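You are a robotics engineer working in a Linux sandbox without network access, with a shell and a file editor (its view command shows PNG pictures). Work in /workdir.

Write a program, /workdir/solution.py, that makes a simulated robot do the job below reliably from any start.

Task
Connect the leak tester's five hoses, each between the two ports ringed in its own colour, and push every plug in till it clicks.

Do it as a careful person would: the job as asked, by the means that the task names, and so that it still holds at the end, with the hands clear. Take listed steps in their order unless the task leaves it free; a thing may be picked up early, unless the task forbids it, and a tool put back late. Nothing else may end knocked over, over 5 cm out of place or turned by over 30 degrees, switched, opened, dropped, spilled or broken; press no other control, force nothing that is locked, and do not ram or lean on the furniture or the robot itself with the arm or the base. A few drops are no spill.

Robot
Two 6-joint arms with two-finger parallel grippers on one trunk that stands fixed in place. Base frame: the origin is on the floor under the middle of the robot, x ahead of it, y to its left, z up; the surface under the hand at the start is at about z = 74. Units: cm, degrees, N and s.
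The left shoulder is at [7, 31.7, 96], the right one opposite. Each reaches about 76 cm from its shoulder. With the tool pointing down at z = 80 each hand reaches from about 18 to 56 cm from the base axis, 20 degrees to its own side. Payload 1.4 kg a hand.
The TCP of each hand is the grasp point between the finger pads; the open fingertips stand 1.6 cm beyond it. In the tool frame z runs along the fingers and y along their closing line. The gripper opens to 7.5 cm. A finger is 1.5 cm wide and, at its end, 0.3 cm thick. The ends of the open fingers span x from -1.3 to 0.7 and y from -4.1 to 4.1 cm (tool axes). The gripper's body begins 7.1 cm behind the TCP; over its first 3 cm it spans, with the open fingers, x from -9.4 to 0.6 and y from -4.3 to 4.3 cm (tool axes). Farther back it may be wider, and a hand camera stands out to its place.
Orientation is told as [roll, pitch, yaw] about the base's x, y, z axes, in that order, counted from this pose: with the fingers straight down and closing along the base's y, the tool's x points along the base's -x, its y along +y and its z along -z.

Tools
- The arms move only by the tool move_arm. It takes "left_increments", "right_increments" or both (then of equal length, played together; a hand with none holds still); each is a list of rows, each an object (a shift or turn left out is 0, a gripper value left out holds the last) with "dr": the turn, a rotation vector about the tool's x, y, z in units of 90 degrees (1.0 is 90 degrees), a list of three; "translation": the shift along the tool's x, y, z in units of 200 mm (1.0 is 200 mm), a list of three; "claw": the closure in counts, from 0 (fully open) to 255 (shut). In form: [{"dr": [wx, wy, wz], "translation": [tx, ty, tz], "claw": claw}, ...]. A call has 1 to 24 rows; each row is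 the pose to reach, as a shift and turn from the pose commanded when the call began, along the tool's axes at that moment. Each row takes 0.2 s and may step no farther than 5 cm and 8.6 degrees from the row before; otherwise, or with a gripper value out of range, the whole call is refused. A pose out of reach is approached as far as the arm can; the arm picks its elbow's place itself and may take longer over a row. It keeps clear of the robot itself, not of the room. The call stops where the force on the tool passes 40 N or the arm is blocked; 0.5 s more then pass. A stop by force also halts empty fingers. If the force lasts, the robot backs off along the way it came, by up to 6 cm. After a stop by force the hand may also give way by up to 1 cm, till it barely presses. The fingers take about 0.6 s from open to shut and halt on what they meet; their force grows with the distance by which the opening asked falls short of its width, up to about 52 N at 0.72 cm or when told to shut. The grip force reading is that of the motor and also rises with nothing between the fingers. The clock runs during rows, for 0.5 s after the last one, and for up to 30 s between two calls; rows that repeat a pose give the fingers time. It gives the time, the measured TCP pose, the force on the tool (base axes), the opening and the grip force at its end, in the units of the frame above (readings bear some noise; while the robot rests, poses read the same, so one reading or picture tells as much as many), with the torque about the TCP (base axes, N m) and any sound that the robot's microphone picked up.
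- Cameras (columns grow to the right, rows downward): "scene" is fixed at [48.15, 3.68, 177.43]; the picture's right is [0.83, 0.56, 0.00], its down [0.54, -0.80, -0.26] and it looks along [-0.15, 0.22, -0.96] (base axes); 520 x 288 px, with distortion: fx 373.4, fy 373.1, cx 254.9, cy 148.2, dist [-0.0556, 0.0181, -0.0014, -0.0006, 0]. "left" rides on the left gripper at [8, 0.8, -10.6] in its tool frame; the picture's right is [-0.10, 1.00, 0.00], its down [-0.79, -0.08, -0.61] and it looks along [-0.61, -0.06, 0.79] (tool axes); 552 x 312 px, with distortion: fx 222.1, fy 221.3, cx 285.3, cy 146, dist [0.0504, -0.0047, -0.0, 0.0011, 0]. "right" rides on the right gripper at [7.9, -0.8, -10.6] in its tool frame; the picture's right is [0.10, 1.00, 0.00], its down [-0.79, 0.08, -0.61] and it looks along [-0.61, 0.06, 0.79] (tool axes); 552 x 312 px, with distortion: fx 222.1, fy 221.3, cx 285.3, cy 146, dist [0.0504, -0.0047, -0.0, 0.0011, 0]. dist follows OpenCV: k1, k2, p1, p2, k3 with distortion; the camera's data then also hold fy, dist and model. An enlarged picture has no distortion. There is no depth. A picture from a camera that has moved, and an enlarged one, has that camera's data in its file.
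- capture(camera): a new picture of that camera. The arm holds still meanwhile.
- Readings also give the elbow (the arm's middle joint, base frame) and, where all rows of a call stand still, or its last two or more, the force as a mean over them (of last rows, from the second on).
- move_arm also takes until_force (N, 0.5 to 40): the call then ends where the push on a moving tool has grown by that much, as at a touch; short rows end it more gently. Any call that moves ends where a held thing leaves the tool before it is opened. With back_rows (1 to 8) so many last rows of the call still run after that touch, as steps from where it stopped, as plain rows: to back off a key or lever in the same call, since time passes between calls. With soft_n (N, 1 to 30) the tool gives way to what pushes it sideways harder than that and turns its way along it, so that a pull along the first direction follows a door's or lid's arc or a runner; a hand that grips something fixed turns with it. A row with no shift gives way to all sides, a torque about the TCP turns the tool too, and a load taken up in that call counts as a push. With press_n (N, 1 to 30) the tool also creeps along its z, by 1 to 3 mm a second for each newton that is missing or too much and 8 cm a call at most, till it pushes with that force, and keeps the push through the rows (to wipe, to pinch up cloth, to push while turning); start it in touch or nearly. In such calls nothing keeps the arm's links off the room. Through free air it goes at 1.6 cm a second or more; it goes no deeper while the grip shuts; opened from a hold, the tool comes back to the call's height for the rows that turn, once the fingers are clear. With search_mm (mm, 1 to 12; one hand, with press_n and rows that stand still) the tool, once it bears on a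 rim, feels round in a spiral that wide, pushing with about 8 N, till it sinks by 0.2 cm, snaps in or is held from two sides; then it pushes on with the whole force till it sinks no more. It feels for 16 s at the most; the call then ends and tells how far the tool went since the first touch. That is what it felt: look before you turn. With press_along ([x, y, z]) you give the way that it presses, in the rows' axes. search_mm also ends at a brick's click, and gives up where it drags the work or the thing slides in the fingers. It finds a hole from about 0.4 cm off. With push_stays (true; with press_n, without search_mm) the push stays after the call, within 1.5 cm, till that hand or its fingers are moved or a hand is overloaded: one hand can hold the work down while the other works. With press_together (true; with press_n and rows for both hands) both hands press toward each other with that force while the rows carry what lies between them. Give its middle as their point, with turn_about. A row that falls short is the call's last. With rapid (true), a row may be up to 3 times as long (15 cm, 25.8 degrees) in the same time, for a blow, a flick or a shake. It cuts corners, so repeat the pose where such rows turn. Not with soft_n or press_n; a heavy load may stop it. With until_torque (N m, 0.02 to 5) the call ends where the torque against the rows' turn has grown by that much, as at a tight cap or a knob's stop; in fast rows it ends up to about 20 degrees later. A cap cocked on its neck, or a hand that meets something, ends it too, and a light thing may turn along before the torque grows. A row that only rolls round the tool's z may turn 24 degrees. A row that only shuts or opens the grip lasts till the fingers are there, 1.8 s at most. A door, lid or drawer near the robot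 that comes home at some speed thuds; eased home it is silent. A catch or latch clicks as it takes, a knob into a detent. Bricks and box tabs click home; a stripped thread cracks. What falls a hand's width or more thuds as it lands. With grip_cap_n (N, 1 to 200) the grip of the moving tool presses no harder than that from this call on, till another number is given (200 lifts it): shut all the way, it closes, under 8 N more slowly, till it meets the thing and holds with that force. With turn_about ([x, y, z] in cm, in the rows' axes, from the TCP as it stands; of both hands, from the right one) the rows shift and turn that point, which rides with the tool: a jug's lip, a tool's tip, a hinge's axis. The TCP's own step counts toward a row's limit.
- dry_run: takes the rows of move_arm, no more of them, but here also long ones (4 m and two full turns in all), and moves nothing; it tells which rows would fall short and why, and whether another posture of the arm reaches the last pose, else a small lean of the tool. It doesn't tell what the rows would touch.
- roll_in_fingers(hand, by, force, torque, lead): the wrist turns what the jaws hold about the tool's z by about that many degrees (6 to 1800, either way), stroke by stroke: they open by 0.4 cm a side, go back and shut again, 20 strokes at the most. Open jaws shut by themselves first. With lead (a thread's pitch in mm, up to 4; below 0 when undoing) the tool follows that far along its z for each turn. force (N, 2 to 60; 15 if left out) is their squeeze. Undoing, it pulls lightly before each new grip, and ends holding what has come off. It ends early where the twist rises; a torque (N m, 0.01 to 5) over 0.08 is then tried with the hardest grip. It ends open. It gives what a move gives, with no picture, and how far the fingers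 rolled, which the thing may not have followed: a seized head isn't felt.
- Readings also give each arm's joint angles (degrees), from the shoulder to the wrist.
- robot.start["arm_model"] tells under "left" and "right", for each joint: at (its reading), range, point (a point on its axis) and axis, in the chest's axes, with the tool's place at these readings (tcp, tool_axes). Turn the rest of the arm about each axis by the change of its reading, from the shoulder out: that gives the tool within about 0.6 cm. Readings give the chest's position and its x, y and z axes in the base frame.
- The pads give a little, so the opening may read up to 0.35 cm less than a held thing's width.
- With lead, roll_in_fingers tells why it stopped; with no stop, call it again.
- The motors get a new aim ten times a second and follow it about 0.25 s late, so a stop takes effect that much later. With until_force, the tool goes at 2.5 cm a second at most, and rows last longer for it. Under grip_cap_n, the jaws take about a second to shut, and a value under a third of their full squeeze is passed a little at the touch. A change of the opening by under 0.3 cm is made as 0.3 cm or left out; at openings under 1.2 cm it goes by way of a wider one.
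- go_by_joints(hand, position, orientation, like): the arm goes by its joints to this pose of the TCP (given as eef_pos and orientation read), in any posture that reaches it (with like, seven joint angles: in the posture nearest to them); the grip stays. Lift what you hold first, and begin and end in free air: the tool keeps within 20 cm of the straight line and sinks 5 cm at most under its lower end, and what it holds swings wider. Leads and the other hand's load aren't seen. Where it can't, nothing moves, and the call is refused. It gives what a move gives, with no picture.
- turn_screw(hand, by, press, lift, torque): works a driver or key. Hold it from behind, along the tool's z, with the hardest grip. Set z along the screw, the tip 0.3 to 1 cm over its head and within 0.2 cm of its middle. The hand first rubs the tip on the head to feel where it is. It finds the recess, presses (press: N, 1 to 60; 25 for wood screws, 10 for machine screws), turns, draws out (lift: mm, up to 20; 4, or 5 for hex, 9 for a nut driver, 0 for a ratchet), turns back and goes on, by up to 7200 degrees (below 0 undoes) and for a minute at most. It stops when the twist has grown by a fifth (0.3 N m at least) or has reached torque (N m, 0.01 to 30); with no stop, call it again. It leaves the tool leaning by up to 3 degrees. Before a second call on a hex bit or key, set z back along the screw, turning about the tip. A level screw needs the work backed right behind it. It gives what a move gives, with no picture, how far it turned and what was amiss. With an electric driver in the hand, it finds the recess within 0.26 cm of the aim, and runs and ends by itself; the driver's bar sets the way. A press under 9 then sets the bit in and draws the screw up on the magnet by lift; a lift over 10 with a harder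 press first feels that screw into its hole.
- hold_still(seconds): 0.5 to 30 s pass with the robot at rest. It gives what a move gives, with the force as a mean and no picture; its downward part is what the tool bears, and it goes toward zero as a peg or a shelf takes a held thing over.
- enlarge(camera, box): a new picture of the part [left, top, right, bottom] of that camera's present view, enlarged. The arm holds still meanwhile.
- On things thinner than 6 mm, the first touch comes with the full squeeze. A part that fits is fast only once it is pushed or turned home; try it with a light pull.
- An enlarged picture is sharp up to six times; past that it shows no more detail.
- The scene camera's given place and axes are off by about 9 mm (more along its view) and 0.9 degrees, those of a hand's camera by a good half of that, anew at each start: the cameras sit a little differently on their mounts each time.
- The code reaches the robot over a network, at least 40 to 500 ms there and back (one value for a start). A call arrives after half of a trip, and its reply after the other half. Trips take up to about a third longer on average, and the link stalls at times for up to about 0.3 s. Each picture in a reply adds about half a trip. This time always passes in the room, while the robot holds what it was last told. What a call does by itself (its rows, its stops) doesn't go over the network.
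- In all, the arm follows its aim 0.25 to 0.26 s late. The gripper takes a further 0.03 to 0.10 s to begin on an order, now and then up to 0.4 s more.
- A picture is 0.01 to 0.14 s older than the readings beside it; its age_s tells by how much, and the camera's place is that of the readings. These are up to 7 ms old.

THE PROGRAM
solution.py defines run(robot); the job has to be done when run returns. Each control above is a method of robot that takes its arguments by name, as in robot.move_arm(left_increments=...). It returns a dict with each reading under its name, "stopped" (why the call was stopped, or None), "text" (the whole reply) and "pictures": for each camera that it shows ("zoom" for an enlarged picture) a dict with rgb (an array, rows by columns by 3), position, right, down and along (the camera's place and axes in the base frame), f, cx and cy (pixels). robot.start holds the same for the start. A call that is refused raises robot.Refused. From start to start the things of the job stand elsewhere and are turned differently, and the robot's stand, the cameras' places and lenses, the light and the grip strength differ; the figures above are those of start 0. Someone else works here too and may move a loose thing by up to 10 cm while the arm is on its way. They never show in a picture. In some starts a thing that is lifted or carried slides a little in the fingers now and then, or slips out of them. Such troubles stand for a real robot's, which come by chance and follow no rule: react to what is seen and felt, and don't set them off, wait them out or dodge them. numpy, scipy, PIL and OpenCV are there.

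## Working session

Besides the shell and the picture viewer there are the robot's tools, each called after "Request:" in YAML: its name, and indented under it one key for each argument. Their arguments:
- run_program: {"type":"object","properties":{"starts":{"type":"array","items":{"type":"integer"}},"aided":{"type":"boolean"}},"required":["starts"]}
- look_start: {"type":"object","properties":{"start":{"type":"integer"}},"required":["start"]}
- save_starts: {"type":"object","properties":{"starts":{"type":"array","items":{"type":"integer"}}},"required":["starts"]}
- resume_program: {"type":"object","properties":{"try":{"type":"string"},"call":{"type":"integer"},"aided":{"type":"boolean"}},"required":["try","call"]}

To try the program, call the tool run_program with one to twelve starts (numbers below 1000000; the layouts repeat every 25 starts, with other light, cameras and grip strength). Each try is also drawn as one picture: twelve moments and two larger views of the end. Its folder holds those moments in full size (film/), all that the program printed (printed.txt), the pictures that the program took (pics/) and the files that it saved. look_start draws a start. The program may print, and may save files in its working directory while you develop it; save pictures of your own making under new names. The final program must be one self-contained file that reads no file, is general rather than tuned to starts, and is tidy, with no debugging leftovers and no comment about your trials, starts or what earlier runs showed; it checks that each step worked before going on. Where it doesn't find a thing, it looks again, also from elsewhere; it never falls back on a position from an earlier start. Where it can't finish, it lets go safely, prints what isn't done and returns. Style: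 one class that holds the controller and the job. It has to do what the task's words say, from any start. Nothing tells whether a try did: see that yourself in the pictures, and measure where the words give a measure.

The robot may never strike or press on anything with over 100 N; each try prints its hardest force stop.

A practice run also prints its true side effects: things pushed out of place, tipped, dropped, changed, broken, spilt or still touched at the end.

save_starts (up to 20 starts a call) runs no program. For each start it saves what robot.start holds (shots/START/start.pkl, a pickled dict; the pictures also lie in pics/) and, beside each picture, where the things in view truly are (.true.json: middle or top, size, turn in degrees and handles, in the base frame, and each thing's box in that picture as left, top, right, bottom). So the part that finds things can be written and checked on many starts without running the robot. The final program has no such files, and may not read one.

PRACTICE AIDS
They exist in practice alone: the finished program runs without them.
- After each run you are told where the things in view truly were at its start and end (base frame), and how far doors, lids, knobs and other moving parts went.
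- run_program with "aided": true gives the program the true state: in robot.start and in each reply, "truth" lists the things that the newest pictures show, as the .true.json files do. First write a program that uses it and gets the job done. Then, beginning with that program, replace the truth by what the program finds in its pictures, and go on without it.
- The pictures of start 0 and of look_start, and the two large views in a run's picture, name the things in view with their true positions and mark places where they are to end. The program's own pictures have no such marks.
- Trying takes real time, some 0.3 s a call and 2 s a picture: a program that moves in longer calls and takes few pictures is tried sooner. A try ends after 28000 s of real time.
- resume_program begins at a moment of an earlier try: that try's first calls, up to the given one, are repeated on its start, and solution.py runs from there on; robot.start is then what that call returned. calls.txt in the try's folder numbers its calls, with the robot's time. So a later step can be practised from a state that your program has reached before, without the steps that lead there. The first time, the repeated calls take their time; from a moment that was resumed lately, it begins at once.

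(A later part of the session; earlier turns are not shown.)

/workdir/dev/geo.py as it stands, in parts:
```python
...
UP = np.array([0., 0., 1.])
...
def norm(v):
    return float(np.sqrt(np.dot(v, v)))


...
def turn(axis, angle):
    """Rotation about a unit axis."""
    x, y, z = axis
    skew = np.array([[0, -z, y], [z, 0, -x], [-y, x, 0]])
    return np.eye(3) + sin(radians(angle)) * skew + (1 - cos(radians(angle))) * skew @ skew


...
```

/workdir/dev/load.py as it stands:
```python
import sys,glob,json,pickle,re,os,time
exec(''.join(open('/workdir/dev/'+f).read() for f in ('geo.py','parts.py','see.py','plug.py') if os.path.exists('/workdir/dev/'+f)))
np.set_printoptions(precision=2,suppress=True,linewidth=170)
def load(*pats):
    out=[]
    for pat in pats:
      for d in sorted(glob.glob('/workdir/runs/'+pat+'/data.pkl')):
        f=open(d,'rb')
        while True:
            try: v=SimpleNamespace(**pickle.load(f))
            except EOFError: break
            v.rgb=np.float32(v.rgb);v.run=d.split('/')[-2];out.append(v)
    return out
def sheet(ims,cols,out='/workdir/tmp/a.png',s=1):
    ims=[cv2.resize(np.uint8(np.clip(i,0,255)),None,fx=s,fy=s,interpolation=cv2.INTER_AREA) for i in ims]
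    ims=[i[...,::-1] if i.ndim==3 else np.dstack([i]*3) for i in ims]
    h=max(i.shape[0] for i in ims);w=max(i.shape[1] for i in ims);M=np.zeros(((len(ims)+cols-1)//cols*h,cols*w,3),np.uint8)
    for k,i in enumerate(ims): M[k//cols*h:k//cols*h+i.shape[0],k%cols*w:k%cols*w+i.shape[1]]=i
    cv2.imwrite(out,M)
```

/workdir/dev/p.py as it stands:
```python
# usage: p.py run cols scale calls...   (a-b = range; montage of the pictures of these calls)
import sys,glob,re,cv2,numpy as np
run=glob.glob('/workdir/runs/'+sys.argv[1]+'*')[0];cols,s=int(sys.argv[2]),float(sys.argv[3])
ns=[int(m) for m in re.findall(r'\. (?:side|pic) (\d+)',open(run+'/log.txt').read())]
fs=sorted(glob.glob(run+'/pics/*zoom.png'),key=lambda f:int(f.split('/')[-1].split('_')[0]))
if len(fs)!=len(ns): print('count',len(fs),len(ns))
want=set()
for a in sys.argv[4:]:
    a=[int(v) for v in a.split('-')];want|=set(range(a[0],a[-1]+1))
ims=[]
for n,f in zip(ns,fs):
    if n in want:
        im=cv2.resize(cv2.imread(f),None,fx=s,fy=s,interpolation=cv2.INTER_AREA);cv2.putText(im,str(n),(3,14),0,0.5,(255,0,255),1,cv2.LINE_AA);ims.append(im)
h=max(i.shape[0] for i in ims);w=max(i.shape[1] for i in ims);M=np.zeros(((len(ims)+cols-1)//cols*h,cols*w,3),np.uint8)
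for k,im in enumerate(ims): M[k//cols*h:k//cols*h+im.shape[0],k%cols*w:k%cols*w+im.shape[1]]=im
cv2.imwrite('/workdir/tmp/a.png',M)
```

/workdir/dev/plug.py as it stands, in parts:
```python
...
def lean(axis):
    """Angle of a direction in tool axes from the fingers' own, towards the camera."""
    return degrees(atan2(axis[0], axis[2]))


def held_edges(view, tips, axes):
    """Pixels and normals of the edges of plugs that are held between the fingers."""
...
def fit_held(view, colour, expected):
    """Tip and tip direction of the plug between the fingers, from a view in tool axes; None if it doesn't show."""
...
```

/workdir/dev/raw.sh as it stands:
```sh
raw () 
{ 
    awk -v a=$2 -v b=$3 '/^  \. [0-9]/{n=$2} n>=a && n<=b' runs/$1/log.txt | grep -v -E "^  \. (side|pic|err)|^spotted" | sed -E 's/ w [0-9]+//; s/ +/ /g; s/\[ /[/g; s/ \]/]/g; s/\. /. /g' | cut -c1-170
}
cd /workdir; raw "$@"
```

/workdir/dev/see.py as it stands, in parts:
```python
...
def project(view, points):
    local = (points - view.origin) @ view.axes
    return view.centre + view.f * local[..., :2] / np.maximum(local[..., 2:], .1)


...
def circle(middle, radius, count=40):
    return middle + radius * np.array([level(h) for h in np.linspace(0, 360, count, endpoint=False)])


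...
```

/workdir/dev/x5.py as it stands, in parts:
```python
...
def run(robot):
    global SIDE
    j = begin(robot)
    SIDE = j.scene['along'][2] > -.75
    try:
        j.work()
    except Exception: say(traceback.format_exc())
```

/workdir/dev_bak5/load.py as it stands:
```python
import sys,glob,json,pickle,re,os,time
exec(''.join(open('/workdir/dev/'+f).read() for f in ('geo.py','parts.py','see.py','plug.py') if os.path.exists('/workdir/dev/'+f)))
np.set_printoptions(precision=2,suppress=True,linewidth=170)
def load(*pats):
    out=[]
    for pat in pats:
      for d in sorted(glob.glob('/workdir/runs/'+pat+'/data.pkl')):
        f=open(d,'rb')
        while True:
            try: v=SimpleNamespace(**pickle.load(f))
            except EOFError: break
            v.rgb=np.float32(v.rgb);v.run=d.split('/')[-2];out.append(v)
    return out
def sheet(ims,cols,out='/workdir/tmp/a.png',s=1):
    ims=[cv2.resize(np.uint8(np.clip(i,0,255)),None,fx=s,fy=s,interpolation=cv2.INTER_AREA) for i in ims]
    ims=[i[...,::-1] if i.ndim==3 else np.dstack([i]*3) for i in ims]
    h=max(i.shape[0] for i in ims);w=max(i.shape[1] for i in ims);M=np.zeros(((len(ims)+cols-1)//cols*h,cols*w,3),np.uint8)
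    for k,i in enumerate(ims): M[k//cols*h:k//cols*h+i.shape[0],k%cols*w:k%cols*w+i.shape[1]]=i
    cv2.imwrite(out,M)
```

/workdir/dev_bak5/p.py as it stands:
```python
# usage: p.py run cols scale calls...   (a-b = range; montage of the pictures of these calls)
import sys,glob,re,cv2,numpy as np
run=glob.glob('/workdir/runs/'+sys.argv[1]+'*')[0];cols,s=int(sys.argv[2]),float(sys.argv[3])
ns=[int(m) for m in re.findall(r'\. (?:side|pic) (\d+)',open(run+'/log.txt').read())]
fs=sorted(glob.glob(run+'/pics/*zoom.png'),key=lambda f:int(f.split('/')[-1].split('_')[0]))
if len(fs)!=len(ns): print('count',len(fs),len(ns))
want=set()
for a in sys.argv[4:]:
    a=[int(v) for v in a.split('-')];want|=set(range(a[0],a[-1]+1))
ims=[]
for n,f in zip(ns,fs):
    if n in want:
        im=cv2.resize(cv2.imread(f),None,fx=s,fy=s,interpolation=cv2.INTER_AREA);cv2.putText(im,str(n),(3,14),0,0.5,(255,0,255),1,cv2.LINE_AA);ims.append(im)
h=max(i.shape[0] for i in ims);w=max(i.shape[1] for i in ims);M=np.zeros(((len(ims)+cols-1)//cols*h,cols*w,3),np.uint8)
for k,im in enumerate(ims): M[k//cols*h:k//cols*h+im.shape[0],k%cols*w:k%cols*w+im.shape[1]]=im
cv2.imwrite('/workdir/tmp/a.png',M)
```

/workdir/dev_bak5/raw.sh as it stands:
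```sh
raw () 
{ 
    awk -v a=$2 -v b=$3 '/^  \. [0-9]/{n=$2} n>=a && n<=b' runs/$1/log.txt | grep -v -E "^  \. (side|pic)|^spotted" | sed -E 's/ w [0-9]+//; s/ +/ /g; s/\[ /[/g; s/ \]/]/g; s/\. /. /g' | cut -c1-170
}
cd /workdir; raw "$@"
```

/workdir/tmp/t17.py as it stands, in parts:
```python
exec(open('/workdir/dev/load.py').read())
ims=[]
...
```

View /workdir/tmp/a.png

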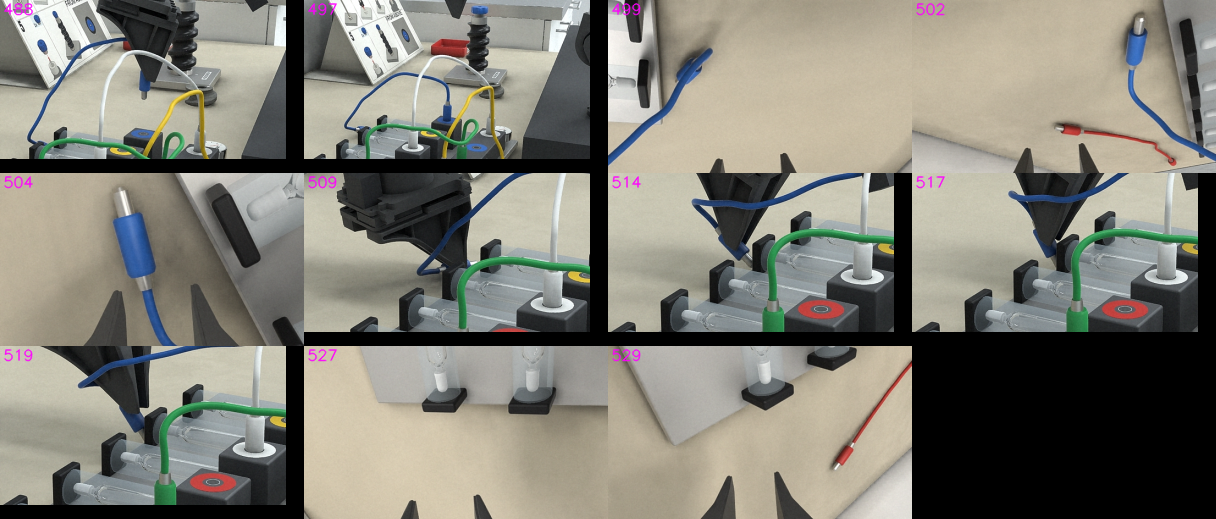

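```bash
cd /workdir; bash dev/raw.sh 030_start3 349 364 | sed 's/ q \[[^]]*\]//' | grep -E "^ \." | cut -c1-110; python3 dev/p.py 030_start3 3 .7 338-363 212-213 
```

```text
 . 349 t 510.5 pad [7.36 0.14 7.97] lag [-0.2 -0.3 -1.3] F [0.9, -0.8, -8.3] op 1.28 
 . 352 t 513.3 pad [6.69 0.41 4.51] lag [-0. -0.2 0.1] F [0.1, -0.1, 0.8] op 1.28 
 . 353 t 514.2 pad [6.85 0.48 4.49] lag [0.1 -0.1 0.1] F [0.9, 0.7, 1.5] op 1.28 
 . 354 t 515.1 pad [6.72 0.39 4.4] lag [0. -0.1 0.1] F [-0.2, -0.4, 0.1] op 1.28 
 . 355 t 516.5 pad [7.44 0.13 3.75] lag [-0.1 0.2 0.4] F [-0.7, -0.2, 2.2] op 1.28 
 . 356 t 517.8 pad [7.22 0.09 3.57] lag [0.7 0.3 0.6] F [0.2, -1.2, 2.2] op 1.26 
 . 357 t 519.3 pad [7.23 0.05 3.15] lag [1.9 0.7 1.3] F [-0.2, 1.1, 7.7] op 1.26 
 . 358 t 521.0 pad [7.12 0.07 2.93] lag [3.4 1.2 2.] F [0.3, 0.9, 15.6] op 1.26 
 . 359 t 522.4 pad [7.09 0.05 2.5] lag [4.3 1.4 2.6] F [-0.1, 0.2, 23.0] op 1.28 heard: snap
 . 360 t 524.5 pad [7.25 0.14 2.64] lag [-1. -0. -1.] F [0.8, -0.1, -5.7] op 1.28 
 . 361 t 526.0 pad [7.23 0.14 2.61] lag [-1. -0. -1.] F [0.3, 0.0, -0.8] op 2.67 
 . 362 t 528.2 pad [7.19 0.17 19.22] lag [-0.2 0.1 -0.2] F [-1.0, -0.3, -0.6] op 2.67 heard: pop
 . 364 t 531.8 pad [25.83 7.94 13.18] lag [0. -0. 0.4] F [0.1, 0.5, 0.3] op 2.67 
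```

View /workdir/tmp/a.png

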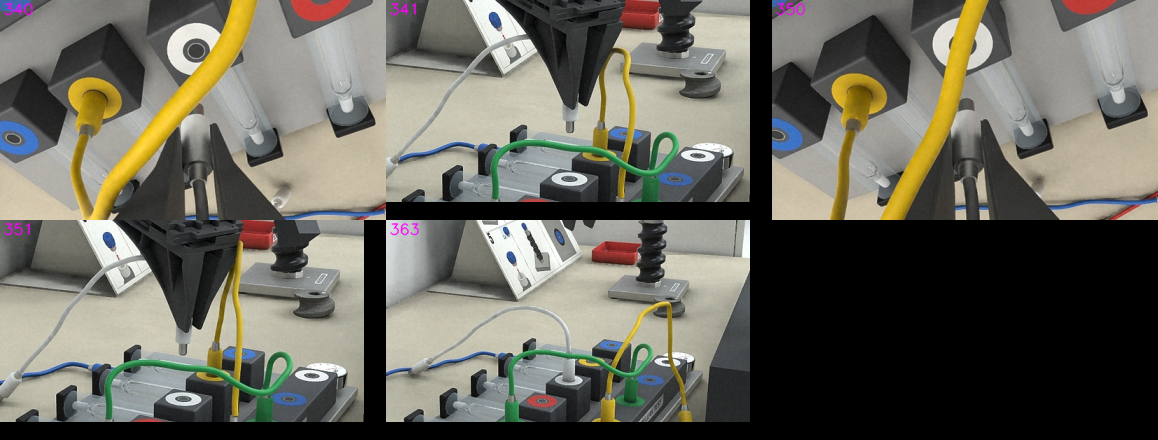

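```bash
cd /workdir; grep -h "heard" runs/030*/log.txt | sed 's/.*heard/heard/' | sort | uniq -c; grep -c "heard: pop" runs/030*/log.txt | grep -v ":0"; cat > tmp/t18.py <<'E'
exec(open('/workdir/dev/load.py').read())
got=[]
say=lambda *a:got.append(a)
D=[v for v in load(*sys.argv[1].split(',')) if v.tag=='held']
ims=[];good=[];last=None
for v in D:
    name='%s:%d'%(v.run.split('start')[1],v.n)
    t=SimpleNamespace(rgb=v.rgb,f=v.f,centre=v.centre,origin=v.tool[0],axes=v.tool[1])
    T=[x for x in v.truth if x['name']==v.colour+' plug'];T=min(T,key=lambda x:norm(x['centre']-v.p)) if T else None
    if not T or norm(T['centre']-v.p)>5: continue
    key=(v.run,v.colour,len(v.seated),T['tilt']//3)
    if key==last: continue
    last=key
    got.clear(); r=fit_held(t,v.colour,lean(v.held[1]))
    g=got[-1];tip=g[7];a=turn((1,0,0),g[9][1])@turn((0,1,0),g[9][0])@UP
    dt=degrees(acos(-(v.R@a)[2]))-T['tilt']; dz=(v.p+v.R@tip)[2]-v.table-(T['centre'][2]-2.3*cos(radians(T['tilt']))-74)
    if r and abs(dt)<3.5 and abs(dz)<.35: good.append((g[3],g[5],dt,dz)); continue
    print(name,g[1],'ok' if r else '??',g[3],g[5],g[7],'φ%.0f exp %.0f'%(g[9][0],lean(v.held[1])),'true tilt',T['tilt'],'dt %.1f dz %.2f'%(dt,dz))
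    c=np.int32(project(t,tip-2.3*a));x0=np.clip(c[0]-45,0,452);y0=np.clip(c[1]-80,0,142)
    im=255*(np.clip(cv2.resize(v.rgb[y0:y0+170,x0:x0+90],None,fx=1.7,fy=1.7,interpolation=cv2.INTER_CUBIC),0,255)/255)**.65
    for p in held_edges(t,tip[None],a[None])[0][0]: cv2.circle(im,tuple(np.int32(((p-[x0,y0]+.5)*1.7-.5)*16)),12,(255,0,255),-1,cv2.LINE_AA,4)
    im=np.uint8(im);cv2.putText(im,name,(3,14),0,.5,(255,0,255),1,cv2.LINE_AA);ims.append(im)
G=np.array(good);print(len(G),'good; score',np.percentile(G[:,0],[0,10,50]),'share',np.percentile(G[:,1],[0,10,50]),'dt',G[:,2].std(),'dz',G[:,3].mean(),G[:,3].std())
sheet(ims[:27],9)
E
python3 tmp/t18.py '030*'
```

```text
      1 heard: pop
     35 heard: snap
      1 heard: thud
runs/030_start3/log.txt:1
11:51 green ok 0.95 0.75 [2.42 0.07 2.42] φ70 exp 75 true tilt 46 dt -5.6 dz -0.02
11:128 green ok 0.88 0.67 [0.21 0.04 4.53] φ12 exp 21 true tilt 12 dt -3.4 dz -0.58
14:47 green ?? 0.55 0.27 [ 0.87 -0.02  2.08] φ50 exp 70 true tilt 88 dt -75.4 dz -0.80
14:62 green ok 0.68 0.57 [ 0.51 -0.15  3.42] φ25 exp 34 true tilt 75 dt -66.2 dz -1.48
14:76 green ?? 0.74 0.52 [ 0.65 -0.11  3.18] φ26 exp 21 true tilt 83 dt -78.2 dz -1.58
14:127 blue ?? 0.94 0.55 [ 2.91 -0.02  1.73] φ78 exp 80 true tilt 51 dt -2.6 dz -0.17
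16:49 blue ok 0.99 0.77 [2.03 0.01 2.51] φ60 exp 65 true tilt 45 dt -4.6 dz -0.66
16:60 blue ok 1.01 0.85 [ 0.04 -0.08  3.85] φ15 exp 13 true tilt 1 dt 1.7 dz -0.36
16:203 green ok 0.88 0.82 [ 0.39 -0.1   4.19] φ20 exp 19 true tilt 2 dt -1.3 dz -0.38
16:214 green ok 0.88 0.85 [ 0.43 -0.09  4.12] φ20 exp 20 true tilt 3 dt -2.5 dz -0.38
16:289 green ok 0.8 0.76 [ 0.06 -0.12  4.55] φ4 exp 21 true tilt 20 dt -2.8 dz -0.45
16:304 green ok 0.76 0.7 [-0.05 -0.09  4.79] φ4 exp 5 true tilt 4 dt -3.2 dz -0.72
16:337 yellow ok 0.88 0.91 [ 1.52 -0.09  2.41] φ60 exp 65 true tilt 47 dt -6.1 dz -0.74
16:448 white ?? 0.67 0.7 [ 2.31 -0.03  2.19] φ65 exp 65 true tilt 45 dt 0.6 dz -0.39
16:459 white ok 0.83 0.7 [ 0.3  -0.12  3.89] φ20 exp 13 true tilt 6 dt 1.9 dz -0.35
16:472 white ok 0.75 0.66 [-0.66 -0.19  3.71] φ3 exp 20 true tilt 1 dt 15.5 dz 0.21
16:649 white ?? 0.68 0.67 [ 0.04 -0.08  4.58] φ4 exp 21 true tilt 19 dt -2.5 dz -0.45
2:129 green ok 1.01 0.8 [ 0.38 -0.03  4.89] φ14 exp 21 true tilt 10 dt -3.3 dz -0.52
2:225 blue ?? 0.82 0.55 [0.05 0.   4.92] φ8 exp 21 true tilt 22 dt -9.4 dz -0.94
2:237 blue ?? 0.82 0.55 [0.22 0.01 4.78] φ10 exp 21 true tilt 20 dt -8.8 dz -0.78
2:398 yellow ok 0.74 0.64 [1.   0.   4.43] φ21 exp 21 true tilt 22 dt -21.0 dz -0.40
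2:422 yellow ok 0.68 0.64 [ 0.04 -0.12  5.17] φ5 exp 21 true tilt 16 dt -1.3 dz -0.60
2:434 yellow ?? 0.68 0.55 [ 0.3  -0.09  4.94] φ9 exp 21 true tilt 14 dt -2.9 dz -0.48
2:444 yellow ok 0.69 0.61 [1.14 0.05 4.61] φ22 exp 9 true tilt 2 dt 11.6 dz -0.40
2:454 yellow ?? 0.67 0.51 [1.5  0.1  4.26] φ31 exp 22 true tilt 16 dt -6.7 dz -0.30
2:467 yellow ?? 0.64 0.51 [1.83 0.07 4.15] φ38 exp 21 true tilt 12 dt 6.2 dz -0.28
20:115 green ok 0.93 0.67 [-0.02 -0.07  4.8 ] φ5 exp 21 true tilt 18 dt -2.2 dz -0.48
20:220 blue ok 0.95 0.67 [-0.24  0.04  4.51] φ3 exp 21 true tilt 20 dt -2.3 dz -0.37
24:207 green ok 0.77 0.64 [-0.36  0.23  3.23] φ-0 exp 2 true tilt 5 dt -1.6 dz 0.51
3:233 blue ok 0.97 0.73 [2.19 0.02 2.12] φ69 exp 75 true tilt 56 dt -6.5 dz -0.63
3:329 white ?? 0.66 0.73 [2.4  0.04 1.73] φ78 exp 80 true tilt 60 dt -2.0 dz -0.42
3:401 white ok 0.72 0.58 [ 0.05 -0.06  4.6 ] φ8 exp 7 true tilt 2 dt -1.0 dz -0.52
9:73 blue ok 0.97 0.64 [1.94 0.08 2.25] φ67 exp 75 true tilt 55 dt -8.2 dz -0.93
9:164 red ok 0.73 0.67 [1.83 0.01 2.9 ] φ60 exp 63 true tilt 36 dt -3.6 dz -0.28
9:257 green ?? 0.8 0.55 [ 0.37 -0.05  4.46] φ6 exp 21 true tilt 19 dt -3.7 dz -0.20
9:269 green ?? 0.88 0.52 [ 0.64 -0.02  4.86] φ16 exp 21 true tilt 13 dt -8.3 dz -0.76
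9:281 green ok 1.0 0.9 [ 1.06 -0.04  4.66] φ21 exp 21 true tilt 3 dt -2.6 dz -0.60
9:325 white ?? 0.66 0.69 [ 2.35 -0.01  2.24] φ77 exp 81 true tilt 51 dt -3.3 dz -0.57
69 good; score [0.75 0.78 1.01] share [0.61 0.67 0.79] dt 1.4244295607168544 dz -0.12946181054673656 0.13477396794393945
```

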